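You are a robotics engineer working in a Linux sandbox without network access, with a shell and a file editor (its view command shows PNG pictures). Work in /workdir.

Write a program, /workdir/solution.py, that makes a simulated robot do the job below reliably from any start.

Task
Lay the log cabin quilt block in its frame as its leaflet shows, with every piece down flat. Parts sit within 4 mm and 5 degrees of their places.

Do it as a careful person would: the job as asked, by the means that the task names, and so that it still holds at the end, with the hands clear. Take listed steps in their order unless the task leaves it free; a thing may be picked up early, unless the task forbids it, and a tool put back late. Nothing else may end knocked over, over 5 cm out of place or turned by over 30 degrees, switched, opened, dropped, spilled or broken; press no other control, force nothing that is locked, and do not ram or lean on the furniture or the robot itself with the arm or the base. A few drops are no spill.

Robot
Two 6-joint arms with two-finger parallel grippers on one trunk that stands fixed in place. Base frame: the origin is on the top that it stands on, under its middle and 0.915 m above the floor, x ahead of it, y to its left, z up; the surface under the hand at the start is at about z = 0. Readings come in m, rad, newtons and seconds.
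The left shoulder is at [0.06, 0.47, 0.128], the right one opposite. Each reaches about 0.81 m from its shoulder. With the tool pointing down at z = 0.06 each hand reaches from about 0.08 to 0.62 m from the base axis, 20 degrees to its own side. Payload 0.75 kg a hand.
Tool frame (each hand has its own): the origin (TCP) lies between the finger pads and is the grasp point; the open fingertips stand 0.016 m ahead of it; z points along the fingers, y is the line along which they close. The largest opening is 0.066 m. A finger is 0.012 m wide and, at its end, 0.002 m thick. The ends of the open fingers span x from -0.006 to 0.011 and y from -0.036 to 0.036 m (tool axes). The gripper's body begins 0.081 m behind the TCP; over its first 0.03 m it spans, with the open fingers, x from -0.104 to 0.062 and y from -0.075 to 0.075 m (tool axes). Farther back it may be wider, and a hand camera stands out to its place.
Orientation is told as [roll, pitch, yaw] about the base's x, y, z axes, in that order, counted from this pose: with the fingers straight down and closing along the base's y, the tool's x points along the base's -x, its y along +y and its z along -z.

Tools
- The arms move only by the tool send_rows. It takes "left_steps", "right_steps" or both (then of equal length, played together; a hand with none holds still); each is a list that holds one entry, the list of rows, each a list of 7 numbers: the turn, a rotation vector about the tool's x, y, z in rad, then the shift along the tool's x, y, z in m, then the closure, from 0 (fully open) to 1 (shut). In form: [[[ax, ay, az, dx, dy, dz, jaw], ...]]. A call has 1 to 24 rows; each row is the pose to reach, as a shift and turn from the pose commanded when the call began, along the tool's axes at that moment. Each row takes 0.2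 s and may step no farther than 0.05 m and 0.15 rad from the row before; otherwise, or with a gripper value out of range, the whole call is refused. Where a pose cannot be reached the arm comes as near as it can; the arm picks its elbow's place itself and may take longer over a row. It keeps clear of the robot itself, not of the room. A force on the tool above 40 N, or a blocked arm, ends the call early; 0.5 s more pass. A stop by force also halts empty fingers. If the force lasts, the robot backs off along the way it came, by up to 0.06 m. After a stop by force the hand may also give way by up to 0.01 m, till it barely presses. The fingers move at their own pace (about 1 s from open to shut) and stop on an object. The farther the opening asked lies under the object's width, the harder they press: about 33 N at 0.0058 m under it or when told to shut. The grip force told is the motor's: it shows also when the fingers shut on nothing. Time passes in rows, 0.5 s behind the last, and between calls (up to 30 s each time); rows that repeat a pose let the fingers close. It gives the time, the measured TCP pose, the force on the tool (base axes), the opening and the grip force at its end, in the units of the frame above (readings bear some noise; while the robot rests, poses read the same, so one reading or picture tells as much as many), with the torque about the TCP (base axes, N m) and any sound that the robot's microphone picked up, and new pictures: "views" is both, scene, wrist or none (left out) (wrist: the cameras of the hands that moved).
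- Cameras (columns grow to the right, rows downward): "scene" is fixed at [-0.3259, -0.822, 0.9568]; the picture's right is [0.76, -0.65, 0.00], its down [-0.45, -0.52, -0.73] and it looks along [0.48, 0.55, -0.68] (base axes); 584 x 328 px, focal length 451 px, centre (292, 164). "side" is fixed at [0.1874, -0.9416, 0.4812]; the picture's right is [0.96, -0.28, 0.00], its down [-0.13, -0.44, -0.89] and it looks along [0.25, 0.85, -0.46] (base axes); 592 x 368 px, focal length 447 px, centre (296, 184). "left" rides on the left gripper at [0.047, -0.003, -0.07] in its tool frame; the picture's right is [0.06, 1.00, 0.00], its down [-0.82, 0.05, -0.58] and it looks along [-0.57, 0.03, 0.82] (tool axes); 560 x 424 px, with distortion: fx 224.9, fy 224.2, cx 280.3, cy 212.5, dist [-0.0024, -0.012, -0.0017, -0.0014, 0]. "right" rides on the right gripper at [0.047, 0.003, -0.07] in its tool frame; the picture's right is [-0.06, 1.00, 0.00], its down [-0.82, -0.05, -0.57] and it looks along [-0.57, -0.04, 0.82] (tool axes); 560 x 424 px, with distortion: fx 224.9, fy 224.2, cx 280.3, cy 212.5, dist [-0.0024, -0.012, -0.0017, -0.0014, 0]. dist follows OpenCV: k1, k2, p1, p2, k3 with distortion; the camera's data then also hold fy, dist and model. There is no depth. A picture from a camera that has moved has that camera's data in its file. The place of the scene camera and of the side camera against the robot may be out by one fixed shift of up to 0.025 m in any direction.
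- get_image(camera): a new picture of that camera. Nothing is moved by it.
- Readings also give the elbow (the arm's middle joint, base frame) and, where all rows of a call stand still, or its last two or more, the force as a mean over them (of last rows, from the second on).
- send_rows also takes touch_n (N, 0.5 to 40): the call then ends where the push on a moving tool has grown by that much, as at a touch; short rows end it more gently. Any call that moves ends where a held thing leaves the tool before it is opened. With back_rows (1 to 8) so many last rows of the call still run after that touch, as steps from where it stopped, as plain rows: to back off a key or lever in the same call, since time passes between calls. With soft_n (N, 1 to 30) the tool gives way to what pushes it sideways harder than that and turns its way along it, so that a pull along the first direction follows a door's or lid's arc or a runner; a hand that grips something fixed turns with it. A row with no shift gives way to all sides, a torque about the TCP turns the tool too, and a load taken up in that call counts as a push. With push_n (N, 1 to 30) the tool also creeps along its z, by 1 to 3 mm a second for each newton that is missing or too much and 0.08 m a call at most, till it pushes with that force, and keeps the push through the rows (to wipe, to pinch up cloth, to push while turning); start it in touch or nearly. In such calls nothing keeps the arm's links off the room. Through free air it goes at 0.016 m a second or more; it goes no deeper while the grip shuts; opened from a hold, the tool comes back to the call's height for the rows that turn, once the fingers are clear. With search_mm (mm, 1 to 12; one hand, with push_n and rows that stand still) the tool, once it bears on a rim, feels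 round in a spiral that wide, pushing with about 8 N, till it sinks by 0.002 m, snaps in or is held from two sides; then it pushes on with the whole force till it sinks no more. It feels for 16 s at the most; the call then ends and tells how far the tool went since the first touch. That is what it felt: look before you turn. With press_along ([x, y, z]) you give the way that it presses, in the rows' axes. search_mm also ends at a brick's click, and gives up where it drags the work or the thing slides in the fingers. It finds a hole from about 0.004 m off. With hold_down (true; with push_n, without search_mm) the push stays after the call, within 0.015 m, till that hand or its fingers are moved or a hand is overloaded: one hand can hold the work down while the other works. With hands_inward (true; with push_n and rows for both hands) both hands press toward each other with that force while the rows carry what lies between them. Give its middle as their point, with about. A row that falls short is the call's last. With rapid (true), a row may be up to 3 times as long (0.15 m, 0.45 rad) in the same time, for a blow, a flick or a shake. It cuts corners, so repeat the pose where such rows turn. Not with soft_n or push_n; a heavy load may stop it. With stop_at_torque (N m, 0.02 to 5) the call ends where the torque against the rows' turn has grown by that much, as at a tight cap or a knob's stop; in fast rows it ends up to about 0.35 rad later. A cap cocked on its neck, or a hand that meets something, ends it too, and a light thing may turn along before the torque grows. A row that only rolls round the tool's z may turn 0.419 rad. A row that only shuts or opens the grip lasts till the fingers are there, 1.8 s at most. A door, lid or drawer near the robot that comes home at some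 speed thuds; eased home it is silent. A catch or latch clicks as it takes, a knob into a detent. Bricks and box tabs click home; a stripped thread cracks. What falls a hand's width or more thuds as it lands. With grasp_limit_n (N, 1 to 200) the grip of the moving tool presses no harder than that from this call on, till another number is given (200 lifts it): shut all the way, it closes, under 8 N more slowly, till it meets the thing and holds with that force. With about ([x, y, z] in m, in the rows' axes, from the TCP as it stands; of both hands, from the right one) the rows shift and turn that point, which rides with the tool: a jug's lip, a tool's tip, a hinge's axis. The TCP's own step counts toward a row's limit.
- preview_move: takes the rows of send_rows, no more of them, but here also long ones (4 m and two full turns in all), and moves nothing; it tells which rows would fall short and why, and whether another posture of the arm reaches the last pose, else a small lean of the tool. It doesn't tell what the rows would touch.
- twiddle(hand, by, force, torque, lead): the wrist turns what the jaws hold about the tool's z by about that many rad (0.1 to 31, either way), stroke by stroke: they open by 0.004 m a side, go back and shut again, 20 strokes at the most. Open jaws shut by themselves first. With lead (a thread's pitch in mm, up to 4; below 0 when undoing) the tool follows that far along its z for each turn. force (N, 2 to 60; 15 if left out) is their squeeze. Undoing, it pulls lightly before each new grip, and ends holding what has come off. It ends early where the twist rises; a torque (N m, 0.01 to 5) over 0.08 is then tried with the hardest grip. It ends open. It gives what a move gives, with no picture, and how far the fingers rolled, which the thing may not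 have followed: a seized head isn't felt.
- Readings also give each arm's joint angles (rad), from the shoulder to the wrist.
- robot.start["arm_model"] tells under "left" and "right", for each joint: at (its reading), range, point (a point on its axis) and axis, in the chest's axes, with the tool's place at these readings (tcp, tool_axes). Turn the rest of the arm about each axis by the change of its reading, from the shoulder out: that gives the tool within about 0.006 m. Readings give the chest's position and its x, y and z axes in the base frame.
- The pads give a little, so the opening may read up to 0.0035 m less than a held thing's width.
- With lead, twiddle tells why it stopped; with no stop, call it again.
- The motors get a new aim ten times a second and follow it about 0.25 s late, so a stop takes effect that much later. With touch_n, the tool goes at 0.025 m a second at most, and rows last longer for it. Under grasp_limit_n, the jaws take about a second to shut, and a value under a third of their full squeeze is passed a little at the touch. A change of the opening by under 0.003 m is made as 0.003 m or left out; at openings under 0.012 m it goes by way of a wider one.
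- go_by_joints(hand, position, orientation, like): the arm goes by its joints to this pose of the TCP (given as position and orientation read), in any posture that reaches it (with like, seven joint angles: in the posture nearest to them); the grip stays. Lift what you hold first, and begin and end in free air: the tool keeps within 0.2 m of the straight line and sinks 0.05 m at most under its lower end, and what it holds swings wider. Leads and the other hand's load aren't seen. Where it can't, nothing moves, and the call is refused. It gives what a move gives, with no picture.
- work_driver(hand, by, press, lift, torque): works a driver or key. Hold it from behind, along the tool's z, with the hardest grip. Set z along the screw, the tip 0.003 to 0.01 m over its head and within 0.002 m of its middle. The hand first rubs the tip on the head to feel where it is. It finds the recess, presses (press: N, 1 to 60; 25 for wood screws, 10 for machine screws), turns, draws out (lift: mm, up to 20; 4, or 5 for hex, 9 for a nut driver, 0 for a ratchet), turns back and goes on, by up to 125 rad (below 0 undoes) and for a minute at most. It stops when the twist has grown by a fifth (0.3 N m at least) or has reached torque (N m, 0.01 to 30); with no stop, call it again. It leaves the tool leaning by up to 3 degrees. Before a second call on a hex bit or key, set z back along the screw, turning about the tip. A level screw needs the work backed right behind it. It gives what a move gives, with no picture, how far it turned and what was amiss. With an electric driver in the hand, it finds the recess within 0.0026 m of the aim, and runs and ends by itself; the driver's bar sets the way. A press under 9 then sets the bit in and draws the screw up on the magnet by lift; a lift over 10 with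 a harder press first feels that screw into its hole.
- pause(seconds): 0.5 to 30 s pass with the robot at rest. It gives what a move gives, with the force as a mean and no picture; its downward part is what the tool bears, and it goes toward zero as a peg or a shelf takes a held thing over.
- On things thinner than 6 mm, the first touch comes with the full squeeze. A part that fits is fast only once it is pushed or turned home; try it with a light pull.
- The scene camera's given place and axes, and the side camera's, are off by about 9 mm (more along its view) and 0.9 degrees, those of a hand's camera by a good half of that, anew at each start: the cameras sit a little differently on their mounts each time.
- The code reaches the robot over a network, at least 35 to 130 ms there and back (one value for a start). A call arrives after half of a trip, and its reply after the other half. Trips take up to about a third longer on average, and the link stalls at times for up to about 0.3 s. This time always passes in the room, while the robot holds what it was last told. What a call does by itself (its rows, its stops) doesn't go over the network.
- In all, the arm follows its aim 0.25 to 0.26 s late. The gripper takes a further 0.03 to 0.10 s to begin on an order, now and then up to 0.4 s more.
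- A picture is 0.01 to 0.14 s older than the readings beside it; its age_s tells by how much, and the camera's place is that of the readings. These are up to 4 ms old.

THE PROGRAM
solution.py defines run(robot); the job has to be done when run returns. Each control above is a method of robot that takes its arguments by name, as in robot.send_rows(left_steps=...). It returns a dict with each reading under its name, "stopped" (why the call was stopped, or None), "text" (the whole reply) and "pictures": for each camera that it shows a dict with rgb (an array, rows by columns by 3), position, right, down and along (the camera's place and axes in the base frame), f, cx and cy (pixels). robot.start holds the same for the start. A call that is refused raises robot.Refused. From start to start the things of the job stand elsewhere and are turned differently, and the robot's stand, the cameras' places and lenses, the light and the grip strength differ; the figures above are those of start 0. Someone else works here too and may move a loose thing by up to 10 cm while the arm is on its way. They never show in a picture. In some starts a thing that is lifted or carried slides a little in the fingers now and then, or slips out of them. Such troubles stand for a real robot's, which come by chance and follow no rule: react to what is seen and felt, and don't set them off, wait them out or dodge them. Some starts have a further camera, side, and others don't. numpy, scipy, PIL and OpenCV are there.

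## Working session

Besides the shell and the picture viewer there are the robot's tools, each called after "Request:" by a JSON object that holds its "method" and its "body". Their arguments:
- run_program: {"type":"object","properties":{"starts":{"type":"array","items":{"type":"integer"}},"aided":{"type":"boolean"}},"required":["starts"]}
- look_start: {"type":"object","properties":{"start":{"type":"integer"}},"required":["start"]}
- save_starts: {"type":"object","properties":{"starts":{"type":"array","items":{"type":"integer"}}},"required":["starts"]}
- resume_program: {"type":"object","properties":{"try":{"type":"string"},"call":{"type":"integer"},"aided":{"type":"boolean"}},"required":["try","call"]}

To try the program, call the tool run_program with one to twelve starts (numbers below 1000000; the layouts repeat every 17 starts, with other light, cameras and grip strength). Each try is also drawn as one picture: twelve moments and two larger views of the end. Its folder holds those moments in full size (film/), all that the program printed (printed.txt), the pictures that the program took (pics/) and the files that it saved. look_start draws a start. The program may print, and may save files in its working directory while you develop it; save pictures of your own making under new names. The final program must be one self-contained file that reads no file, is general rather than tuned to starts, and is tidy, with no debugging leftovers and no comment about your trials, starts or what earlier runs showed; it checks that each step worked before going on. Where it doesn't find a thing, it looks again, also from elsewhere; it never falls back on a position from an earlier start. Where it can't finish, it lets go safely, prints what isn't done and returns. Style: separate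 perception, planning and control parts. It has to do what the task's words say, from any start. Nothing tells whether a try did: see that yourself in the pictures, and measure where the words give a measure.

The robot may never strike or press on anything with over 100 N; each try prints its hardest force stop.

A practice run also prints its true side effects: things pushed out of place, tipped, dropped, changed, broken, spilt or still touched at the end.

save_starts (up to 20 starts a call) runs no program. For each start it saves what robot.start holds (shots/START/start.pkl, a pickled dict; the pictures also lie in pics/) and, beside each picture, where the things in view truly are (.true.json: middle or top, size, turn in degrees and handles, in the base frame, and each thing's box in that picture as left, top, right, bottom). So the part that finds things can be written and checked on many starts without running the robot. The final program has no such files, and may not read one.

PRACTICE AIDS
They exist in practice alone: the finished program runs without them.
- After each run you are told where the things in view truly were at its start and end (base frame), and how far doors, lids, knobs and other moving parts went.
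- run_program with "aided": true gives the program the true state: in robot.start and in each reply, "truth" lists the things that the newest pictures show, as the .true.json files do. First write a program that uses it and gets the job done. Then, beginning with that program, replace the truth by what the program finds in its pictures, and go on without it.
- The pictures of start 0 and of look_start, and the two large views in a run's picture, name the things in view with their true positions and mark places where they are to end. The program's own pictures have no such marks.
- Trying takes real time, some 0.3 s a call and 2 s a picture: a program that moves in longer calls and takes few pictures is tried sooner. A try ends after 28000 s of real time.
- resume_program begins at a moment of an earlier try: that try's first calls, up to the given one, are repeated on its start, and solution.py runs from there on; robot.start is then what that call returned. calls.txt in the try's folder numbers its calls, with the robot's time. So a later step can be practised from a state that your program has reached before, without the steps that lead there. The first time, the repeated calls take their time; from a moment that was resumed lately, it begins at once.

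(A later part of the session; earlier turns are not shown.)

```bash
cd /workdir; cat src/3_scene.py src/4_control.py
```

```text
class HandCamera:
    """Turns the robot's replies into pictures, once it knows how it sits on the hand."""

    def __init__(self, start, calibration):
        self.calibration, self.side = calibration, calibration.chain.side
        data = start['pictures'][self.side]
        axes = Rotation.from_matrix(np.c_[data['right'], data['down'], data['along']]).as_matrix()
        self.mount = inv(read_tool(start, self.side) @ Calibration.PADS) @ pose(data['position'], axes)
        self.white = table_white(data['rgb'])

    def picture(self, reply):
        picture = Picture(reply['pictures'][self.side], self.white, self.calibration,
                          self.calibration.chain.angles_in(reply), self.mount)
        picture.hide_fingers(reply[self.side + '_opening'])
        return picture

    def calibrate(self, replies):
        self.white = np.median([table_white(reply['pictures'][self.side]['rgb']) for reply in replies], axis=0)
        views = [(self.picture(reply), reply[self.side + '_opening']) for reply in replies]
        mount, share = calibrate_mount(views, self.mount)
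        if share > 0.7:
            self.mount = mount
        return share > 0.7


class TopView:
    """What a picture shows, laid out as seen from straight above, for matching outlines."""

    def __init__(self, picture, step):
        self.picture, self.step = picture, step
        eye, ahead = picture.camera[:3, 3], picture.camera[:3, 2]
        axis = self._axis(max(0.3, 1.1 * eye[2]))
        self.grid = eye[:2] + eye[2] * ahead[:2] + np.dstack(np.meshgrid(axis, axis, indexing='ij'))

    def _axis(self, radius):
        return np.arange(-(radius // self.step), radius // self.step + 1) * self.step

    def layer(self, image, height):
        return sample(image, self.picture.project(np.dstack([self.grid, np.full(self.grid.shape[:2], height)])))

    def matches(self, terms, radius, period, count):
        """The best (score, position, yaw) in the work area for a sum of terms (layer, stencil(x, y), weight)."""
        x, y = np.meshgrid(self._axis(radius), self._axis(radius), indexing='ij')
        yaws = np.arange(-period / 2, period / 2, 5 * DEG)
        scores = np.zeros((len(yaws),) + self.grid.shape[:2], np.float32)
        for score, cos, sin in zip(scores, np.cos(yaws), np.sin(yaws)):
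            for layer, stencil, weight in terms:
                kernel = np.float32(stencil(abs(cos * x + sin * y), abs(cos * y - sin * x)))
                score += cv2.filter2D(layer, -1, weight * kernel / kernel.sum(), borderType=cv2.BORDER_CONSTANT)
        ahead, aside = np.moveaxis(self.grid, 2, 0)
        best = scores.max(0) * (WORK_DEPTH[0] < ahead) * (ahead < WORK_DEPTH[1]) * (abs(aside) < WORK_WIDTH)
        peaks = np.argwhere((best == cv2.dilate(best, np.ones((9, 9)))) & (best > 0.25))
        return [(best[row, column], self.grid[row, column], yaws[scores[:, row, column].argmax()])
                for row, column in sorted(peaks, key=lambda peak: -best[tuple(peak)])[:count]]


def frame_candidates(picture):
    """Poses at which a square of dark rim shows, the camera being a little higher or lower."""
    def band(inner, outer):
        return lambda x, y: (inner <= np.maximum(x, y)) & (np.maximum(x, y) < outer)

    view, eye, found = TopView(picture, 4 * MM), picture.camera[:3, 3], []
    for scale in (0.93, 1, 1.07):
        rim, wood = (view.layer(picture.likeness(material) * picture.clear, eye[2] - scale * (eye[2] - RIM_TOP))
                     for material in ('rim', 'wood'))
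        terms = [(rim, band(OPENING, OUTSIDE), 1), (rim, band(OUTSIDE + 6 * MM, OUTSIDE + 20 * MM), -0.5),
                 (rim, band(OPENING - 20 * MM, OPENING - 6 * MM), -0.5), (wood, band(0, OPENING), 0.3)]
        found += [(score, level((*eye[:2] + (position - eye[:2]) / scale, 0), yaw))
                  for score, position, yaw in view.matches(terms, 0.19, np.pi / 2, 1)]
    return [placement for _, placement in sorted(found, key=lambda match: -match[0])]


def piece_candidates(picture, piece, base, bodies):
    """Poses at which the piece's colour fills its outline, if it lies at the height base.  A pale piece
    also stands out by being lighter than what is around it."""
    unexplained = picture.clear.copy()
    for body in bodies:
        if body.boxes[0].material == piece.colour:
            cv2.fillPoly(unexplained, [np.int32(picture.outline(body))], 0)
    if (picture.likeness(piece.colour) * unexplained).sum() < 80:
        return []
    view = TopView(picture, 3 * MM)
    length, width, height = piece.size
    levels = (base + 0.2 * height, base + height)
    clear = np.minimum(*(view.layer(unexplained, z) for z in levels))
    filled = np.minimum(*(view.layer(picture.likeness(piece.colour), z) for z in levels)) * clear

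    def inside(x, y, margin=0.0):
        return (x < length / 2 + margin) & (y < width / 2 + margin)

    lightness = 2 * (piece.colour in PALE) * view.layer(picture.lightness * picture.clear, base + height)
    around = filled + 0.3 * (1 - clear) + lightness
    terms = [(1.5 * filled - 0.5 * clear + lightness, inside, 1),
             (around, lambda x, y: inside(x, y, 12 * MM) & (y > width / 2 + 3 * MM), -0.5),
             (around, lambda x, y: inside(x, y, 12 * MM) & (x > length / 2 + 3 * MM) & (y < width / 2), -0.5)]
    return [level((*position, base + height / 2), yaw)
            for _, position, yaw in view.matches(terms, length / 2 + 25 * MM, np.pi, 3)]


class Scene:
    """Where the frame and the pieces are.  Each picture refines that and the arms' calibration."""

    NEARBY = 0.08       # how far a calibration's remainder holds

    def __init__(self, calibrations):
        self.frame = Frame()
        self.pieces = [Piece(entry) for entry in PATTERN]
        self.held = None
        self.belief = Belief([*calibrations, self.frame, *self.pieces])
        for calibration in calibrations:
            self.belief.loosen({calibration: np.diag(Calibration.SPREAD)})
        self._viewpoints = {}

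    def bodies(self):
        return [body for body in [self.frame] + self.pieces if body.pose is not None and body is not self.held]

    def on_frame(self):
        return [body for body in self.bodies() if body.on_frame]

    def unsettle(self, body, own):
        self.belief.unsettle(body, own, self.on_frame() if body is self.frame else ())

    def put(self, piece, placement, own, witness):
        """Notes the piece at a new pose, which a picture or an arm tells within a spread."""
        self.belief.put(piece, placement, own, witness)
        piece.on_frame = self.by_frame(placement, within=0)

    def by_frame(self, placement, within=45 * MM):
        return (self.frame.pose is not None and
                abs(apply(inv(self.frame.pose), placement[:3, 3])[:2]).max() < OUTSIDE + within)

    def forget_around(self, tool):
        for piece in self.pieces:
            if piece in self.bodies() and not piece.on_frame and norm(difference(piece.pose, tool)[:2]) < 0.2:
                piece.lose()

    def enter(self, picture):
        """Lets the calibration's remainder fade with the way from that camera's last picture."""
        calibration = picture.calibration
        step = difference(picture.tool, self._viewpoints.get(calibration, picture.tool))
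        self._viewpoints[calibration] = picture.tool
        kept = np.ones(Calibration.UNKNOWNS)
        kept[Calibration.REMAINDER] = 0.95 * np.exp(-(norm(step[:3]) + 0.1 * norm(step[3:])) / self.NEARBY)
        calibration.estimate = calibration.estimate * kept
        self.belief.fade(calibration, kept)
        self.belief.loosen({calibration: np.diag(np.sqrt(1 - kept ** 2) * Calibration.SPREAD)})
        picture.place()

    def follow_frame(self, picture, *unsettled, anew=False):
        """Aligns the frame and what rests on it, but for the unsettled pieces, with the picture.
        Tells whether they are there: anew the picture has to prove that, else only not to gainsay it."""
        group = [body for body in self.on_frame() if body not in unsettled]
        fit = Fit(self.belief, picture, self.bodies(), group).search(*group).refine()
        support = fit.support(*group)
        length, share = (500, 0.75) if anew else (120, 0.5)
        confirmed = support.length > length and support.edges > max(share, 1.15 - support.colour)
        return fit.conclude(confirmed) or (support.length < 180 and not anew)

    def _fit_alone(self, picture, piece, guess, own):
        """Aligns the piece's edges with the picture, leaving all else as it is."""
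        bodies = [body for body in self.bodies() if body is not piece] + [piece]
        return Fit(Belief([piece]).put(piece, guess, own), picture, bodies, [piece]).search(piece).refine()

    def _follow_print(self, picture, piece):
        """Aligns the piece by its print, if that shows near by, and then by its edges."""
        placement = piece.print.locate(picture, piece.pose) if piece.print else None
        if placement is not None:
            self._fit_alone(picture, piece, placement, piece.freedom(0.6, 0.4, 0.8, 1.2))
        return placement is not None

    def follow_piece(self, picture, piece):
        """Aligns the piece with the picture, and tells whether it is about where it was."""
        if self._follow_print(picture, piece):
            self.put(piece, piece.pose, piece.freedom(0.5, 0.3, 0.7, 0.7), picture)
            return True
        fit = Fit(self.belief, picture, self.bodies(), [piece]).search(piece).refine()
        return fit.conclude(fit.support(piece).confirms(ends=1, share=0.6))

    def follow_held(self, picture, grip):
        """The held piece's pose in the tool frame, or None if it is not about where grip says."""
        piece = self.held
        piece.pose = picture.tool @ grip
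        if not self._follow_print(picture, piece):
            fit = self._fit_alone(picture, piece, piece.pose, piece.freedom(1, 0.7, 2, 2))
            if not fit.support(piece).confirms(ends=1, share=0.6):
                return None
        picture.hide_piece(piece)
        return inv(picture.tool) @ piece.pose

    def shows(self, picture, piece):
        """Whether the piece's top is in view and has its colour."""
        pixels = picture.project(apply(piece.pose, (np.mgrid[-0.4:0.4:9j, -0.3:0.3:3j, 0.5:1].reshape(3, -1).T
                                                    * piece.size)))
        bodies = self.bodies()
        mine = faces_seen(picture, bodies, pixels) == face_label(bodies.index(piece), piece.colour, 2, 1)
        pixels = pixels[mine & (sample(picture.clear, pixels) > 0.99)]
        return len(pixels) > 3 and sample(picture.likeness(piece.colour), pixels).mean() > 0.4

    def highest(self):
        return max([RIM_TOP] + [apply(piece.pose, piece.points())[:, 2].max()
                                for piece in self.bodies() if piece is not self.frame])

    def clearance(self, points, but, traces=True):
        """How far the points keep from the table, from the bodies and from where lost pieces were last."""
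        places = {piece: piece.trace for piece in self.pieces if traces and piece.pose is None}
        places.update({body: body.pose for body in self.bodies()})
        return min([points[:, 2].min()] +
                   [(abs(apply(inv(place), points) - box.centre) - box.half).max(1).min()
                    for body, place in places.items() if body is not but and place is not None for box in body.boxes])

    def clutter(self, picture, points):
        """The share of the points at which the picture shows a piece's colour, but the model no piece."""
        pixels = picture.project(points)
        free = (faces_seen(picture, self.bodies(), pixels) < 0) * sample(picture.clear * picture.tinted, pixels)
        colours = {piece.colour for piece in self.pieces if not piece.laid}
        return np.mean(free * np.max([sample(picture.likeness(colour), pixels) for colour in colours], axis=0))

    def find_frame(self, picture):
        """Looks for the frame all over the picture; what rests on it goes along."""
        frame = self.frame
        before = {body: body.pose for body in self.on_frame()}
        last = before.get(frame, pose())
        for candidate in frame_candidates(picture):
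            frame.pose = level(candidate[:3, 3], yaw_of(last) + wrap(yaw_of(candidate) - yaw_of(last), np.pi / 2))
            for body in before:
                body.pose = frame.pose @ inv(last) @ before[body]
            self.unsettle(frame, spread(8, 0, 0, 3))
            if self.follow_frame(picture, anew=True):
                return True
        frame.pose = None
        for body in before:
            body.pose = before[body]
        return False

    def _candidates(self, picture, piece, base, glimpse):
        """Level poses at the height base where the piece may be; if it has been glimpsed, only near there."""
        found = piece_candidates(picture, piece, base, self.bodies())
        if glimpse is None:
            return found
        near = [each for each in found if norm(difference(each, glimpse)[:2]) < 40 * MM + piece.size[0] / 5]
        return near + [level((*glimpse[:2, 3], base + piece.size[2] / 2), yaw_of(glimpse))]

    def _could_rest(self, piece):
        points = apply(piece.pose, piece.points(25))
        return (self.clearance(points, but=piece, traces=False) > -4 * MM
                and self.clearance(points, but=piece) < TRAY_LIP + 4 * MM)

    def _find(self, picture, piece, glimpse, turns, bases, own, ends, share):
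        """Notes the piece at the possible pose that fits best, if that is confirmed.  The fits begin at
        the candidates for the heights in bases; turns tells per posture how it may be turned there."""
        fits = []
        piece.print = None
        for posture in turns:
            piece.pose, piece.posture = None, posture
            candidates = [each for base in bases for each in self._candidates(picture, piece, base, glimpse)]
            for candidate, change in product(candidates, turns[posture]):
                support = self._fit_alone(picture, piece, candidate @ change, own).support(piece)
                if support.confirms(ends, share) and self._could_rest(piece):
                    fits.append((support.merit - 0.05 * abs(np.sin(2 * tilt_of(piece.pose))), piece.pose, posture))
        piece.pose, piece.posture = None, FLAT
        if fits:
            _, placement, piece.posture = max(fits, key=itemgetter(0))
            self.put(piece, placement, own / 2, picture)
        return bool(fits)

    def find_on_tray(self, picture, piece, ends, glimpse=None):
        """Looks for the piece, lying flat on a tray."""
        own = piece.freedom(6, 5, 6, 0)
        return self._find(picture, piece, glimpse, {FLAT: [pose()]}, [TRAY_FLOOR], own, ends, share=0.8)

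    def find_missing(self, picture):
        """Looks for all that are missing.  What may be a part of a missing longer log is only a trace."""
        missing = set()
        for piece in self.pieces:
            if piece.pose is None:
                if piece.tumbles or not self.find_on_tray(picture, piece, ends=2):
                    missing.add(piece.colour)
                elif piece.colour in missing:
                    piece.lose()

    def find_anyhow(self, picture, piece, ends, share, glimpse=None):
        """Looks for the piece, leaning or on any face.  A log that is about as high as wide would be taken
        for lying on its side too easily, so that is tried only once its top is known."""
        length, width, height = piece.shape
        steps = range(8) if piece.tumbles or abs(width - height) > 3 * MM else (0, 1, -1)
        rolls = [spin(x=step * np.pi / 8) for step in steps]
        if length == width:
            turns = {FLAT: rolls + [spin(z=np.pi / 2) @ roll for roll in rolls]}
        else:
            pitch = np.arcsin(35 * MM / length)     # one end rests on other pieces
            turns = {FLAT: rolls + [spin(y=sign * pitch) @ roll for sign in (1, -1) for roll in rolls[::4]]}
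            if length < 4 * width:
                turns[ON_END] = [spin(z=step * np.pi / 4) for step in range(4)]
        bases = np.array([5, 18, 31, 44]) * MM
        found = self._find(picture, piece, glimpse, turns, bases, spread(5, 6, 9, 4), ends, share)
        if found and piece.posture == FLAT:
            quarters = max(range(4), key=lambda count: (piece.pose @ spin(x=count * np.pi / 2))[2, 2])
            piece.pose, piece.posture = piece.pose @ spin(x=quarters * np.pi / 2), (FLAT, ON_SIDE)[quarters % 2]
        return found

    def find_closely(self, picture, piece, glimpse):
        """Looks for the piece in a picture from just above where it was glimpsed."""
        if self.find_on_tray(picture, piece, ends=1, glimpse=glimpse) and self.recognise(picture, piece):
            return
        if self.find_anyhow(picture, piece, ends=1, share=0.8, glimpse=glimpse):
            self.recognise(picture, piece)

    def recognise(self, picture, piece):
        """Gets to know the face of the piece that is up, and tells whether that is its top."""
        if piece.tumbles:
            upright = piece.pose @ shift(z=(piece.size[2] - piece.shape[2]) / 2)
            for yaw in np.arange(0, 2 * np.pi, piece.top.period):
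                placement = piece.top.locate(picture, upright @ spin(z=yaw))
                if placement is not None:
                    piece.pose, piece.print, piece.posture, piece.tumbles = placement, piece.top, FLAT, 0
                    break
        piece.print = piece.print or Print(picture, piece)
        if not piece.tumbles and piece.posture == FLAT:
            piece.top = piece.print
        return not piece.tumbles


# ======================================================================================
# Control
# ======================================================================================

class Arm:
    """Moves one hand to true poses.

    Each soft joint only moves once its command leads it by enough to overcome weight and
    friction, so the rows carry that lead.  The last row of a move leads by the weight alone, so
    that the joints do not creep on.
    """

    WIDEST = 0.066
    FAST, SLOW, GENTLE = 28 * MM, 12 * MM, 3 * MM       # mean way per row
    TURN_PER_METRE = 3.2                                # a row's turn per way

    def __init__(self, robot, side):
        self.robot, self.side = robot, side
        self.chain = Chain(robot.start, side)
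        self.calibration = Calibration(self.chain)
        self.reply = robot.start
        self.command = None                 # the pose last sent; unknown at first and after a stop
        self.closure = 0.0
        self.learnt = np.zeros((2, 6))      # additions to the leads, backward and forward
        self._misses = np.zeros((2, 6))     # how far the joints fell short in the last move, likewise

    @property
    def angles(self):
        return self.chain.angles_in(self.reply)

    @property
    def tool(self):
        return self.calibration.tool(self.angles)

    @property
    def opening(self):
        return self.reply[self.side + '_opening']

    def _command_for(self, angles, directions):
        """The pose to send for these angles, the joints moving backward (-1), forward (1) or not."""
        reach = norm((self.chain.forward(angles)[0][:3, 3] - self.chain.shoulder)[:2])
        backward, forward = self.learnt + 1e-3 * np.array([[-3, -1.5 - 87 * reach, -13, -2.5, -4, -3],
                                                           [3, 9.5 - 29 * reach, 0.5, 2.5, 5, 3]])
        return self.chain.forward(angles + (backward + forward + directions * (forward - backward)) / 2)[0]

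    def _path(self, goals, pace):
        """Poses a row apart, easing into and out of each goal."""
        path = [self.tool]
        for goal in goals:
            first = path[-1]
            step = difference(goal, first)
            rows = int(np.ceil(max(norm(step[:3]), norm(step[3:]) / self.TURN_PER_METRE) / pace)) + 1
            path += [displaced(first, step * (1 - np.cos(np.pi * row / rows)) / 2) for row in range(1, rows + 1)]
        return path[1:]

    def _follow(self, goals, pace):
        angles = [self.angles]
        for tool in self._path(goals, pace):
            angles.append(self.calibration.angles_for(tool, angles[-1]))
        changes = np.diff(angles, axis=0)
        directions = np.sign(changes) * (abs(changes) > 1e-4)
        commands = [self._command_for(*row) for row in zip(angles, np.vstack([directions[0], directions]))]
        self._send(commands + [commands[-1], self._command_for(angles[-1], 0)])
        self._misses = (angles[-1] - self.angles) * (directions[-1] == np.c_[[-1, 1]])

    def _send(self, commands):
        poses = [self.command]
        for command in commands:
            first = poses[-1]
            step = difference(command, first)
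            parts = int(max(norm(step[:3]) / 0.049, norm(step[3:]) / 0.147)) + 1
            poses += [displaced(first, step * (part + 1) / parts) for part in range(parts)]
        for batch in np.array_split(poses[1:], np.ceil((len(poses) - 1) / 24)):
            self._rows([[*turn_of(step), *step[:3, 3]] for step in inv(self.command) @ batch])
            self.command = batch[-1]

    def _rows(self, rows):
        rows = [[*map(float, row), self.closure] for row in rows]
        self._call(self.robot.send_rows, views='none', **{self.side + '_steps': [rows]})

    def _call(self, control, **arguments):
        try:
            self.reply = control(**arguments)
            trouble = self.reply['stopped'] or ('out of reach' if 'out of reach' in self.reply['text'] else None)
        except self.robot.Refused as refusal:
            trouble = refusal
        if trouble:
            self.command = None
            raise (OutOfReach if trouble == 'out of reach' else Mishap)(f'the {self.side} arm stopped: {trouble}')

    def move(self, *goals, pace=FAST, within=None):
        """Goes through the poses; in free air, within tells how near to settle at the last."""
        self._follow(goals, pace)
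        if within:
            self.settle(goals[-1], within)

    def settle(self, goal, within):
        """Corrects the last move, which has to have ended in free air, and learns from its miss."""
        for _ in range(4):
            self.learnt = np.clip(self.learnt + 0.15 * self._misses, -6e-3, 6e-3)
            miss = difference(goal, self.tool)
            if max(abs(miss[:3]).max(), 0.1 * abs(miss[3:]).max()) < within:
                break
            self._follow([goal], self.GENTLE)

    def regain(self, rise, yaws):
        """Rises to free air and levels the hand by the joints, within a range of yaws.  After that
        the command is known."""
        if rise > 10 * MM:
            self.command = self._command_for(self.angles, 0)
            self._follow([self.chain.drawn_in(shift(z=rise) @ self.tool)], self.SLOW)
        reading = read_tool(self.reply, self.side)
        yaw = float(np.clip(yaw_of(reading @ FINGERS_DOWN), *yaws))
        goal = self.chain.drawn_in(level(reading[:3, 3] + (0, 0, 10 * MM), yaw) @ FINGERS_DOWN)
        self._call(self.robot.go_by_joints, hand=self.side, position=goal[:3, 3].tolist(),
                   orientation=[0.0, 0.0, yaw], like=list(self.reply[self.side + '_joint angles']))
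        self.command = goal

    def set_fingers(self, opening, wait=True):
        """Sets the opening at once, or else during the next move."""
        self.closure = float(np.clip(1 - opening / self.WIDEST, 0, 1))
        if wait:
            self._rows([np.zeros(6)])

    def photograph(self):
        """The last readings together with a new picture."""
        return {**self.reply, 'pictures': self.robot.get_image(camera=self.side)['pictures']}
```

```bash
cd /workdir; sed -n 1,340p src/5_planning.py
```

```text
# ======================================================================================
# Planning
# ======================================================================================

CLEAR_HEIGHT = 62 * MM      # what travels stays above this at least
FARTHEST_GRIP = 0.40        # farther ahead the hand would meet what stands behind the work
NEAREST_VIEW = 0.155        # nearer, the hand's camera would meet the robot
NEAREST_LEAN = 0.28         # nearer, a hand that leans outward folds its arm up
SHALLOW_GRIP = 5.4 * MM     # so deep the fingers reach down a log beside a wall
STEEPEST_GRIP = 25 * DEG    # a hand that leans more would meet the piece's neighbours
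LOOKOUTS = ((0.17, 0.05), (0.28, 0.06), (0.16, 0.22), (0.29, 0.22), (0.32, 0.4), (0.19, 0.42))     # ahead, aside
ATTEMPTS = 8                # per step


class Unfinished(Exception):
    """The job cannot be completed."""


class FrameLost(Mishap):
    """The frame has to be looked for from higher up."""


class BadGrip(Mishap):
    """The held piece has to be put down and taken anew."""


def flip_toward(aim, yaw, period):
    """The turn by whole periods that brings the yaw nearest to the aim."""
    return spin(z=period * np.round((aim - yaw) / period))


# The middle's offset along the seat, the wider gap to the outer wall, the height of the higher
# end's underside, and how far that lies above the other's.
Misfit = namedtuple('Misfit', 'along gap height slant')


class Seat:
    """Where a piece lies once all before it are pushed outward, and the walls around it.

    Its x points to the end that goes in first, the one with the higher wall; side tells which way
    along its y the outer wall is, and is 0 for the hearth.
    """

    def __init__(self, piece, walls):
        """walls maps (axis, sign) to the distance and top of the free space's wall; it is updated."""
        self.size = length, width, height = piece.size
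        self.period = piece.period
        along = int(abs(piece.place[0, 0]) < 0.5)
        across, side = 1 - along, int(np.sign(piece.place[1 - along, 3]))
        end = max((1, -1), key=lambda sign: walls[along, sign][1])
        self.first_wall, self.last_wall = walls[along, end][1], walls[along, -end][1]
        self.outer_wall = walls[across, side or 1][1]
        self.slack = walls[along, 1][0] + walls[along, -1][0] - length
        centre = np.array([(walls[axis, 1][0] - walls[axis, -1][0]) / 2 for axis in (0, 1)])
        if side:
            centre[across] = side * (walls[across, side][0] - width / 2)
            walls[across, side] = (walls[across, side][0] - width, FLOOR + height)
        self.pose = level((*centre, 0), along * np.pi / 2 + (end < 0) * np.pi)
        self.side = side * np.sign(self.pose[across, 1])

    def at(self, along, outward, first_end, last_end):
        """A pose in the frame's axes: off the seat's middle, its ends' undersides at these heights."""
        return (self.pose @ shift(along, outward * self.side, (first_end + last_end) / 2)
                @ spin(y=np.arcsin((last_end - first_end) / self.size[0])) @ shift(z=self.size[2] / 2))

    def lowest(self, depth):
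        """How low the piece's underside can go before fingers that hold it so deep meet the wall."""
        return max(FLOOR + 1 * MM, self.outer_wall + 2.2 * MM + depth - self.size[2])

    def way_in(self, lowest):
        """The poses that lead from above the seat to between its walls, and last down to the lowest.

        A log dips one end in, well clear of the walls, and slides up to that end's wall; that
        brings the other end clear, so it can go down level.  The hearth goes straight down.
        """
        within = max(lowest, self.last_wall - 5 * MM)
        if not self.side:
            return [self.at(0, 0, height, height) for height in (self.first_wall + 3 * MM, within, lowest)]
        first, last = self.first_wall - 4.5 * MM, self.last_wall + 3.5 * MM
        back, ahead, inward = self.slack / 2 - 4.5 * MM, 3 * MM - self.slack / 2, -4 * MM
        return [self.at(back, inward, first + 9.5 * MM, last + 9.5 * MM), self.at(back, inward, first, last),
                self.at(ahead, inward, first, last), self.at(ahead, inward, within, within),
                self.at(ahead, inward, lowest, lowest)]

    def misfit(self, placement):
        """How a piece at a pose in the frame's axes is off the seat."""
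        placement = inv(self.pose) @ placement
        ends = apply(placement @ flip_toward(0, yaw_of(placement), self.period),
                     np.array([(1, 0, -1), (-1, 0, -1)]) * self.size / 2)
        gaps = -ends[:, 1] * self.side if self.side else abs(ends[:, 1])
        return Misfit(abs(ends[:, 0].mean()), gaps.max(), ends[:, 2].max(), np.ptp(ends[:, 2]))

    def holds(self, placement):
        """Whether a piece at that pose in the frame's axes is laid."""
        misfit = self.misfit(placement)
        return (misfit.height < FLOOR + 3 * MM and misfit.along < self.slack / 2 + 1.5 * MM
                and misfit.gap < (1.5 if self.side else 3) * MM)


Grasp = namedtuple('Grasp', 'merit room tool opening depth')


def finger_room(opening):
    """Points that fill the lower part of both fingers, in the tool frame."""
    up, along, out, side = np.meshgrid(np.arange(0, 41, 5) * MM, (0, 0.5, 1), (0, 0.5, 1), (1, -1))
    return np.stack([-4.75 * MM - 0.37 * up + along * (9.5 * MM + 0.57 * up),
                     side * (opening / 2 + out * (3.1 * MM + 0.43 * up)), FINGERTIP - up], -1).reshape(-1, 3)


def hold_along(piece, placement):
    """Where along its x the piece is best taken: at its middle, unless that is too far ahead."""
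    return np.clip(min(0, FARTHEST_GRIP - placement[0, 3]) * placement[0, 0], -piece.size[0] / 4, piece.size[0] / 4)


def grasp_for(scene, chain, piece, pictures, way=(0, 0, 0)):
    """The grasp, for the piece shifted by a way, that is as deep, as near the middle and as wide open as
    the neighbours allow, both the known ones and those that only the pictures show.  It leans with the
    piece as far as the arm can."""
    length, width, height = piece.size
    flip = flip_toward(yaw_of(pictures[-1].tool @ FINGERS_DOWN), yaw_of(piece.pose), piece.period)
    placement = shift(*way) @ piece.pose @ flip
    best = hold_along(piece, placement)
    others = [along for along in np.linspace(-0.35, 0.35, 11) * (length - 10 * MM)
              if apply(placement, (along, 0, 0))[0] < FARTHEST_GRIP]
    for steepest in np.linspace(STEEPEST_GRIP, 0, 6):
        righting = turn(unit(np.cross(placement[2, :3], (0, 0, -1))) * max(0, tilt_of(placement) - steepest))
        if chain.reaches(placement @ pose(rotation=righting) @ shift(z=height / 2 + 30 * MM) @ FINGERS_DOWN):
            break
    depths, plays = (min(11 * MM, 0.6 * height), 6 * MM), (8 * MM, 5 * MM, 3 * MM)
    if piece.snags:         # something unknown, such as a tray's lip, is close by
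        depths, plays = [SHALLOW_GRIP], [3.5 * MM]
    options = []
    for along, depth, play in product([best] + others, depths, plays):
        tool = placement @ pose((along, 0, 0), righting) @ shift(z=height / 2 + FINGERTIP - depth) @ FINGERS_DOWN
        opening = min(width + 2 * play, Arm.WIDEST)
        fingers = apply(tool, finger_room(opening))
        room = min(scene.clearance(fingers, but=piece), 2.5 * MM)
        doubt = max(scene.clutter(picture, fingers) for picture in pictures)
        merit = 10 * room + depth + play - 0.2 * abs(along - best) - ramp(doubt, 0.03, 0.12) * 40 * MM
        options.append(Grasp(merit, room, tool, opening, depth))
    return max(options, key=itemgetter(0))


def drag_for(scene, chain, piece, picture):
    """The way by which to drag the piece sideways, if the fingers have no room beside it; else None.
    Where it is not known what is in their way, that is toward the frame, and next time from it."""
    too_low = piece.pose[2, 3] + piece.size[2] / 2 < TRAY_LIP + 3.5 * MM     # to be taken above a tray's lip
    stuck = piece.snags >= (1 if too_low else 2)
    here = grasp_for(scene, chain, piece, [picture])
    if here.room > -1 * MM and not stuck:
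        return None
    sideways = unit(here.tool[:3, 1] * (1, 1, 0))
    sideways *= np.copysign(1, sideways @ difference(scene.frame.pose, piece.pose)[:3]) * (1 if piece.snags % 2 else -1)
    options = []
    for distance in np.array([12, 8, 4, -4, -8, -12]) * MM:
        way = distance * sideways
        lifted = apply(piece.pose, piece.points(25)) + way + (0, 0, piece.size[2] / 2)
        crowding = min(scene.clearance(lifted, but=piece), 0)
        options.append((grasp_for(scene, chain, piece, [picture], way).merit + 3 * crowding + 0.2 * distance, way))
    merit, way = max(options, key=itemgetter(0))
    return way if stuck or merit > here.merit + 10 * MM else None


class Hand:
    """An arm with its camera."""

    def __init__(self, robot, side):
        self.arm = Arm(robot, side)
        self.camera = HandCamera(robot.start, self.arm.calibration)
        self.outward = 1 if side == 'left' else -1
        self.easy_yaw = -30 * DEG * self.outward
        self.home = self.station(0.2, 0.22) if side == 'left' else self.station(0.24, 0.37)
        self.parked = False

    def station(self, ahead, aside, height=0.3):
        return self.arm.chain.drawn_in(shift(ahead, aside * self.outward, height) @ FINGERS_DOWN)

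    def easiest(self, piece, placement, grip=FINGERS_DOWN):
        """The turn of the piece into itself that spares the wrist, for a pose and a grip."""
        return flip_toward(self.easy_yaw, yaw_of(placement @ inv(grip) @ FINGERS_DOWN), piece.period)

    def reaches(self, piece, placement):
        """Whether it can carry the piece to above that pose."""
        return self.arm.chain.reaches(shift(*placement[:2, 3], CLEAR_HEIGHT + piece.size[2] + 8 * MM) @ FINGERS_DOWN)


class Job:
    JOLT = spread(0.8, 0, 0, 0.4)       # how far the loose frame slides at a touch

    def __init__(self, robot):
        self.left, self.right = self.hands = Hand(robot, 'left'), Hand(robot, 'right')
        self.scene = Scene([hand.arm.calibration for hand in self.hands])
        walls = {(axis, sign): (OPENING, RIM_TOP) for axis in (0, 1) for sign in (1, -1)}
        self.seats = {piece: Seat(piece, walls) for piece in self.scene.pieces}
        self.active = self.right    # the hand that moved last
        self.holder = None          # the hand that holds scene.held
        self.grip = None            # that piece's pose in its tool frame
        self.origin = None          # where it was taken from
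        self.flip = None            # and which way round it is to be put down

    # ---- getting about ----

    def rise(self, hand, tool):
        """How far the hand has to rise from a pose to pass over the work with what it holds."""
        lowest = tool[2, 3] - FINGERTIP - 10 * MM
        if hand is self.holder:
            lowest = apply(tool @ self.grip, self.scene.held.points())[:, 2].min()
        return max(0, max(CLEAR_HEIGHT, self.scene.highest() + 7 * MM) - lowest)

    def aloft(self, hand, tool):
        return hand.arm.chain.drawn_in(shift(z=self.rise(hand, tool)) @ tool)

    def travel(self, hand, goal):
        """Goes up, over and down to the goal, the other hand having made way."""
        for other in self.hands:
            if other is not hand:
                self.park(other)
        self.active, hand.parked = hand, False
        self._fly(hand, goal)

    def _fly(self, hand, goal):
        low = [tool for tool in (hand.arm.tool, goal) if self.rise(hand, tool) > 4 * MM]
        hand.arm.move(*(self.aloft(hand, tool) for tool in low), goal)

    def park(self, hand):
        if not hand.parked:
            self._fly(hand, hand.home)
            hand.parked = True

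    # ---- looking ----

    def picture(self, hand):
        """A new picture.  If the hand holds a piece, it also tells how the piece sits."""
        picture = hand.camera.picture(hand.arm.photograph())
        self.scene.enter(picture)
        if hand is self.holder:
            self.check_hold()
            grip = self.scene.follow_held(picture, self.grip)
            if grip is None:
                raise BadGrip(f'the {self.scene.held.name} is not seen in the fingers')
            self.grip = grip
        return picture

    def see_frame(self, picture, *unsettled):
        scene = self.scene
        if not scene.follow_frame(picture, *unsettled):
            scene.unsettle(scene.frame, spread(5, 0, 0, 2))
            if not scene.follow_frame(picture, *unsettled, anew=True):
                raise FrameLost('the frame is not where it was')

    def see_piece(self, hand, piece, own):
        """Looks at a piece that may have shifted by a spread.  Gives the picture."""
        scene, picture = self.scene, self.picture(hand)
        if scene.by_frame(piece.pose):
            self.see_frame(picture, piece)
        scene.unsettle(piece, own)
        if not scene.follow_piece(picture, piece):
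            piece.lose()
            raise Mishap(f'the {piece.name} is not where it was')
        scene.recognise(picture, piece)
        return picture

    def find_frame(self, hand):
        for ahead, aside in ((0.19, 0.05), (0.28, 0.12), (0.19, 0.22), (0.3, 0.3)):
            self.travel(hand, hand.station(ahead, aside, 0.25))
            if self.scene.find_frame(self.picture(hand)):
                return
        raise Unfinished('the frame is not to be found')

    def calibrate(self, hand):
        for aside in (0.05, 0.2, 0.3):
            hand.arm.set_fingers(25 * MM, wait=False)
            self.travel(hand, hand.station(0.19, aside, 0.25))
            narrow = hand.arm.photograph()
            hand.arm.set_fingers(Arm.WIDEST)
            if hand.camera.calibrate([narrow, hand.arm.photograph()]):
                return
        raise Unfinished(f'the {hand.arm.side} camera does not show the fingers')

    def survey(self, hand):
        """Gets to know the hand's camera, the frame and the pieces on the hand's own tray."""
        self.calibrate(hand)
        self.find_frame(hand)
        self.park(hand)
        self.scene.find_missing(self.picture(hand))

    def hover(self, hand, piece, placement):
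        """Goes to where all of the piece shows, if it lies at that pose."""
        length, _, height = piece.size
        over = level(placement[:3, 3], yaw_of(placement @ hand.easiest(piece, placement)))
        view = over @ shift(-max(0, length / 2 - 25 * MM), 0, height / 2 + 66 * MM) @ FINGERS_DOWN
        self.travel(hand, self.aloft(hand, shift(x=min(0, FARTHEST_GRIP - view[0, 3])) @ view))

    def spot(self, hand, piece):
        """Whether the piece shows from where the hand is; what is doubtful gets a closer look."""
        scene, picture = self.scene, self.picture(hand)
        scene.find_missing(picture)
        if piece.pose is None and scene.find_anyhow(picture, piece, ends=0, share=0.6):
            glimpse, piece.pose = piece.pose, None
            if hand.reaches(piece, glimpse):
                self.hover(hand, piece, glimpse)
                picture = self.picture(hand)
                if scene.by_frame(glimpse):
                    self.see_frame(picture)
                scene.find_closely(picture, piece, glimpse)
        return piece.pose is not None

    def search(self, piece):
        """Looks over the table, first where the piece was last, until it is found."""
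        near = [hand for hand in self.hands if piece.trace is not None and hand.reaches(piece, piece.trace)]
        for hand in sorted(self.hands, key=lambda hand: (hand not in near, hand is not self.active)):
            stations = [hand.home] + [hand.station(*place, 0.22) for place in LOOKOUTS]
            if hand in near:
                ahead, aside = piece.trace[:2, 3] * (1, hand.outward)
                stations.insert(0, hand.station(np.clip(ahead - 0.03, 0.16, 0.34), aside, 0.18))
            for station in stations:
                hand.arm.set_fingers(Arm.WIDEST, wait=False)
                self.travel(hand, station)
                if self.spot(hand, piece):
                    return
        raise Unfinished(f'the {piece.name} is not to be found')

    # ---- taking and putting ----

    def seat_of(self, piece):
        return self.scene.frame.pose @ self.seats[piece].pose

    def free_place(self, hand, piece):
        """The outermost place on the hand's tray that is known to be free, if there is one."""
        places = [each.footing for each in self.scene.pieces
                  if each.footing is not None and (each.laid or each is piece) and hand.reaches(piece, each.footing)]
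        return max(places, key=lambda place: place[1, 3] * hand.outward, default=None)

    def can_go_on(self, hand, piece):
        """Whether the hand gets to where the piece goes next, and not far across, where it is unsteady."""
        if piece.overturned:
            return self.free_place(hand, piece) is not None
        seat = self.seat_of(piece)
```

```bash
cd /workdir; sed -n 340,650p src/5_planning.py
```

```text
        seat = self.seat_of(piece)
        return hand.reaches(piece, seat) and seat[1, 3] * hand.outward > -0.05

    def hand_for(self, piece):
        able = [hand for hand in (self.right, self.left) if hand.reaches(piece, piece.pose)]
        if not able:
            raise Unfinished(f'the {piece.name} is out of reach')
        return max(able, key=lambda hand: self.can_go_on(hand, piece))

    def look_over(self, hand, piece):
        hand.arm.set_fingers(piece.size[1] + 16 * MM, wait=False)
        self.hover(hand, piece, piece.pose)
        return self.see_piece(hand, piece, piece.freedom(2, 2, 0.5, 0))

    def drag(self, hand, piece, way):
        """Presses the shut fingers on the piece and drags it by a way, and by as much more as the arm yields."""
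        arm = hand.arm
        top = apply(piece.pose, (hold_along(piece, piece.pose), 0, piece.size[2] / 2))
        touching = level(top - way / 3, yaw_of(arm.tool @ FINGERS_DOWN)) @ shift(z=FINGERTIP) @ FINGERS_DOWN
        pressing = shift(z=-4 * MM) @ touching
        arm.set_fingers(0)
        arm.move(shift(z=10 * MM) @ touching, within=1.5 * MM)
        arm.move(pressing, shift(*way + 3 * MM * unit(way)) @ pressing, pace=Arm.GENTLE)
        arm.move(shift(z=10 * MM) @ arm.tool, pace=Arm.GENTLE)
        piece.pose = shift(*way) @ piece.pose
        self.scene.unsettle(piece, piece.freedom(2, 4, 0, 0))
        if self.scene.by_frame(piece.pose):
            self.scene.unsettle(self.scene.frame, 3 * self.JOLT)

    def reach_down(self, hand, piece, grasp):
        """Lowers the open fingers around the piece."""
        arm = hand.arm
        if abs(arm.opening - grasp.opening) > 3 * MM:
            arm.set_fingers(grasp.opening)
        arm.move(grasp.tool @ shift(z=-grasp.depth - 4 * MM), pace=Arm.SLOW)
        if self.scene.by_frame(piece.pose):
            self.scene.unsettle(self.scene.frame, self.JOLT / 2)
        arm.move(grasp.tool, pace=Arm.GENTLE)
        if difference(arm.tool, grasp.tool)[2] > 3.5 * MM:
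            raise Mishap(f'the fingers do not get down beside the {piece.name}')
        arm.settle(grasp.tool, within=1 * MM)

    def pick(self, hand, piece):
        arm, scene = hand.arm, self.scene
        picture = self.look_over(hand, piece)
        way = drag_for(scene, arm.chain, piece, picture)
        if way is not None:
            self.drag(hand, piece, way)
            picture = self.look_over(hand, piece)
        grasp = grasp_for(scene, arm.chain, piece, [picture])
        arm.move(grasp.tool @ shift(z=-grasp.depth - 10 * MM))
        closer = self.see_piece(hand, piece, piece.freedom(0.5, 0.5, 0, 0))
        grasp = grasp_for(scene, arm.chain, piece, [picture, closer])
        self.origin = piece.pose
        if piece.footing is None:
            piece.footing = level(piece.pose[:3, 3] - (0, 0, piece.size[2] / 2), wrap(yaw_of(piece.pose), np.pi))
        piece.snags += 1
        self.reach_down(hand, piece, grasp)
        self.take(hand, piece)
        piece.snags = 0
        arm.move(self.aloft(hand, arm.tool), pace=Arm.SLOW)
        self.check_hold()

    def take(self, hand, piece):
        """Shuts the fingers on the piece, which brings it into their middle and square to them."""
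        grip = inv(hand.arm.tool) @ piece.pose
        side = grip[:3, abs(grip[1, :2]).argmax()]
        self.grip = displaced(grip, np.r_[0, -grip[1, 3], 0, np.cross(side, (0, np.sign(side[1]), 0))])
        self.holder, self.scene.held = hand, piece
        piece.on_frame = False
        hand.arm.set_fingers(piece.size[1] - 7 * MM)
        self.check_hold()

    def holds(self):
        return -4.5 * MM < self.holder.arm.opening - self.scene.held.size[1] < 2 * MM

    def check_hold(self):
        if not self.holds():
            raise Mishap(f'the {self.scene.held.name} is not in the fingers')

    def let_go(self, base, play=6 * MM):
        """Opens the fingers, so that the piece settles on the height base."""
        arm, piece = self.holder.arm, self.scene.held
        placement = arm.tool @ self.grip
        self.scene.put(piece, level((*placement[:2, 3], base + piece.size[2] / 2), yaw_of(placement)),
                       piece.freedom(1.5, 1.5, 0, 0), arm)
        self.holder = self.scene.held = None
        arm.set_fingers(piece.size[1] + 2 * play)

    def give_up_hold(self, play):
        """Opens the fingers a little, not knowing where the piece will be found."""
        arm, piece = self.holder.arm, self.scene.held
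        piece.pose = arm.tool @ self.grip
        piece.lose()
        self.holder = self.scene.held = None
        arm.set_fingers(arm.opening + 2 * play)

    def standing(self):
        """The held piece's pose over a place, the way round that it is held."""
        piece = self.scene.held
        return shift(z=piece.size[2] / 2) @ flip_toward(0, yaw_of(inv(self.grip) @ FINGERS_DOWN), piece.period)

    def set_down(self):
        """Puts the held piece on a free place, or else back to where it was taken from."""
        hand, piece = self.holder, self.scene.held
        place = self.free_place(hand, piece)
        rest = self.origin if place is None else place @ self.standing()
        tool = shift(z=1 * MM) @ rest @ inv(self.grip)
        self.travel(hand, self.aloft(hand, tool))
        hand.arm.move(tool, pace=Arm.SLOW)
        self.let_go(rest[2, 3] - piece.size[2] / 2)

    def tool_for(self, placement):
        """The tool's pose that brings the held piece to a pose in the frame's axes."""
        return self.scene.frame.pose @ placement @ self.flip @ inv(self.grip)

    def line_up(self, hand, placement, within):
        """Brings the held piece from behind, where the frame shows best, to a pose above it."""
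        self.flip = hand.easiest(self.scene.held, self.scene.frame.pose @ placement, self.grip)
        tool = self.tool_for(placement)
        behind = tool @ shift(x=60 * MM)
        behind[0, 3] = max(behind[0, 3], min(tool[0, 3], NEAREST_VIEW))
        self.travel(hand, self.aloft(hand, behind))
        for _ in range(6):
            self.see_frame(self.picture(hand))
            miss = difference(self.tool_for(placement), hand.arm.tool)
            if max(abs(miss[:3]).max(), abs(miss[3:]).max() * self.scene.held.size[0] / 2) < within:
                return
            hand.arm.move(self.tool_for(placement), pace=Arm.SLOW, within=within * 0.6)
        raise Mishap(f'the {self.scene.held.name} does not line up')

    def way_in(self, piece):
        seat = self.seats[piece]
        return seat.way_in(seat.lowest(piece.size[2] / 2 - apply(inv(self.grip), (0, 0, FINGERTIP))[2]))

    def held_misfit(self, hand, piece):
        """Looks how the held piece is off its seat, after it may have touched the frame."""
        self.scene.unsettle(self.scene.frame, self.JOLT)
        self.see_frame(self.picture(hand))
        return self.seats[piece].misfit(inv(self.scene.frame.pose) @ hand.arm.tool @ self.grip)

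    def ease(self, hand, piece, *placements):
        """Moves the held piece gently through poses in the frame's axes.  Gives its misfit."""
        hand.arm.move(*map(self.tool_for, placements), pace=Arm.GENTLE)
        misfit = self.held_misfit(hand, piece)
        if misfit.height > self.seats[piece].misfit(placements[-1]).height + 3.5 * MM:
            raise Mishap(f'the {piece.name} does not go down')
        return misfit

    def push_out(self, hand, piece):
        """Lets the log settle, takes it by its very top, so that the fingers clear the outer wall,
        and slides it to that wall."""
        arm, seat = hand.arm, self.seats[piece]
        self.let_go(FLOOR, play=2 * MM)
        excess = FLOOR + piece.size[2] - apply(arm.tool, (0, 0, FINGERTIP))[2] - SHALLOW_GRIP
        if abs(excess) > 1.1 * MM:
            arm.move(shift(z=excess) @ arm.tool, pace=Arm.GENTLE)
        self.take(hand, piece)
        if self.held_misfit(hand, piece).slant > (2.6 if seat.last_wall == RIM_TOP else 4.5) * MM:
            raise Mishap(f'an end of the {piece.name} is caught on the wall')
        for push in (1.5 * MM, 2 * MM, 3 * MM):
            if self.ease(hand, piece, seat.at(0, push, FLOOR, FLOOR)).gap < 0.7 * MM:
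                break

    def insert(self, hand, piece):
        """Lowers the held piece into its seat and lets go."""
        is_log = bool(self.seats[piece].side)
        self.line_up(hand, self.way_in(piece)[0], (2.5 if is_log else 1.3) * MM)
        self.ease(hand, piece, *self.way_in(piece)[1:-1])
        hand.arm.move(self.tool_for(self.way_in(piece)[-1]), pace=Arm.GENTLE)
        if is_log:
            self.push_out(hand, piece)
        self.let_go(FLOOR)
        self.scene.unsettle(self.scene.frame, self.JOLT)

    def hand_on(self, hand, piece):
        """Rests the piece where both hands reach it: on the first log, or else beside the frame.  The
        second log would hardly show on the first, so it goes on the frame's floor."""
        frame, (first, second) = self.scene.frame, self.scene.pieces[:2]
        spots = [(-45 * MM, FLOOR)] * (piece is second) + [(5 * MM, FLOOR + first.size[2])] * first.laid
        spots.append((55 * MM, 0))
        for outward, base in spots:
            rest = self.seats[first].at(0, outward, base, base) @ shift(z=(piece.size[2] - first.shape[2]) / 2)
            if all(each.reaches(piece, frame.pose @ rest) for each in self.hands):
                self.line_up(hand, shift(z=20 * MM) @ rest, 3 * MM)
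                hand.arm.move(self.tool_for(shift(z=5 * MM) @ rest), self.tool_for(shift(z=0.5 * MM) @ rest),
                              pace=2 * Arm.GENTLE)
                self.let_go(base)
                self.scene.unsettle(frame, self.JOLT)
                return
        raise Unfinished(f'the {piece.name} cannot be handed on')

    def turn_over(self, hand, piece):
        """Stands the held piece on an edge and tips it outward onto its next face."""
        arm, out, (_, width, height) = hand.arm, hand.outward, piece.size
        place = self.free_place(hand, piece)
        edge = place @ shift(np.clip(NEAREST_LEAN - place[0, 3], 0, 25 * MM), -out * height / 2, -1.5 * MM)
        tipped = edge @ spin(x=-out * 50 * DEG) @ shift(y=-out * width / 2) @ self.standing()
        self.travel(hand, self.aloft(hand, tipped @ inv(self.grip)))
        self.picture(hand)
        tool = tipped @ inv(self.grip)
        arm.move(shift(z=10 * MM) @ tool, pace=Arm.SLOW, within=1.5 * MM)
        arm.move(tool, pace=Arm.GENTLE)
        self.give_up_hold(play=1.7 * MM)
        tool = shift(*place[:3, :3] @ (0, out * 18 * MM, 3 * MM)) @ tool
        arm.move(tool, tool @ shift(z=-50 * MM), pace=2 * Arm.GENTLE)

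    def seated(self, piece):
        return (piece.on_frame and not piece.overturned
                and self.seats[piece].holds(inv(self.scene.frame.pose) @ piece.pose))

    def check(self, hand, piece):
        """Looks whether the piece lies flat in its seat."""
        self.hover(hand, piece, piece.pose)
        picture = self.see_piece(hand, piece, piece.freedom(0.5, 0.5, 2, 2))
        if not self.seated(piece):
            raise Mishap(f'the {piece.name} does not sit well')
        flat = level((*piece.pose[:2, 3], FLOOR + piece.size[2] / 2), yaw_of(piece.pose))
        self.scene.put(piece, flat, piece.freedom(0.5, 0.4, 0, 0), picture)
        piece.laid = True

    # ---- the whole ----

    def lay(self, piece):
        """Takes the piece from wherever it is to its seat, by way of the other hand if need be."""
        for _ in range(9):
            if self.holder is None:
                if piece.pose is None:
                    self.search(piece)
                if self.seated(piece):
                    return self.check(self.active, piece)
                self.pick(self.hand_for(piece), piece)
            if not self.can_go_on(self.holder, piece):
                self.hand_on(self.holder, piece)
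            elif piece.overturned:
                self.turn_over(self.holder, piece)
            else:
                self.insert(self.holder, piece)
                return self.check(self.active, piece)
        raise Mishap(f'the {piece.name} does not get upright into a hand that reaches its seat')

    def recover(self, mishap):
        """Gets back to a state from which a step can begin."""
        for hand in self.hands:
            if hand.arm.command is None:
                hand.arm.regain(self.rise(hand, hand.arm.tool), hand.easy_yaw + np.array([-90, 90]) * DEG)
                self.scene.forget_around(hand.arm.tool)     # what it met may not be where it was seen
        if self.holder and not self.holds():
            self.give_up_hold(play=4 * MM)
        if self.holder and isinstance(mishap, (BadGrip, OutOfReach)):
            self.set_down()
        if isinstance(mishap, FrameLost):
            self.find_frame(self.active)

    def persist(self, step, *arguments):
        """Does a step, and does it again after each mishap."""
        mishap = None
        for _ in range(ATTEMPTS):
            try:
                self.recover(mishap)
                return step(*arguments)
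            except Mishap as trouble:
                print(f'Mishap: {trouble}.')
                mishap = trouble
        raise Unfinished(mishap)

    def inspect(self):
        """Looks over the finished block until it has seen every piece in it."""
        hand, unseen = self.right, self.scene.pieces
        hand.arm.set_fingers(Arm.WIDEST, wait=False)
        for back, aside in ((0.06, 0), (0.02, 0.05), (0.02, -0.05)):
            self.travel(hand, hand.arm.chain.drawn_in(self.scene.frame.pose @ shift(-back, aside, 0.22) @ FINGERS_DOWN))
            picture = self.picture(hand)
            self.see_frame(picture)
            unseen = [piece for piece in unseen if not (self.scene.shows(picture, piece) and self.seated(piece))]
            if not unseen:
                return
        for piece in unseen:
            piece.laid = False
        raise Unfinished('the last look does not show every piece in its seat')

    def work(self):
        for hand in (self.right, self.left):
            self.persist(self.survey, hand)
        for piece in self.scene.pieces:
            self.persist(self.lay, piece)
        self.persist(self.inspect)

    def leave(self):
        if self.holder:
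            self.set_down()
        for hand in self.hands:
            self.park(hand)


def run(robot):
    job = Job(robot)
    try:
        job.work()
        print('The quilt block is laid.')
    except Unfinished as reason:
        missing = ', '.join(piece.name for piece in job.scene.pieces if not piece.laid)
        print(f'Not done, as {reason}.  Not laid: {missing or "nothing"}.')
    try:
        job.persist(job.leave)
    except Unfinished as reason:
        print(f'The hands are not clear, as {reason}.')
```

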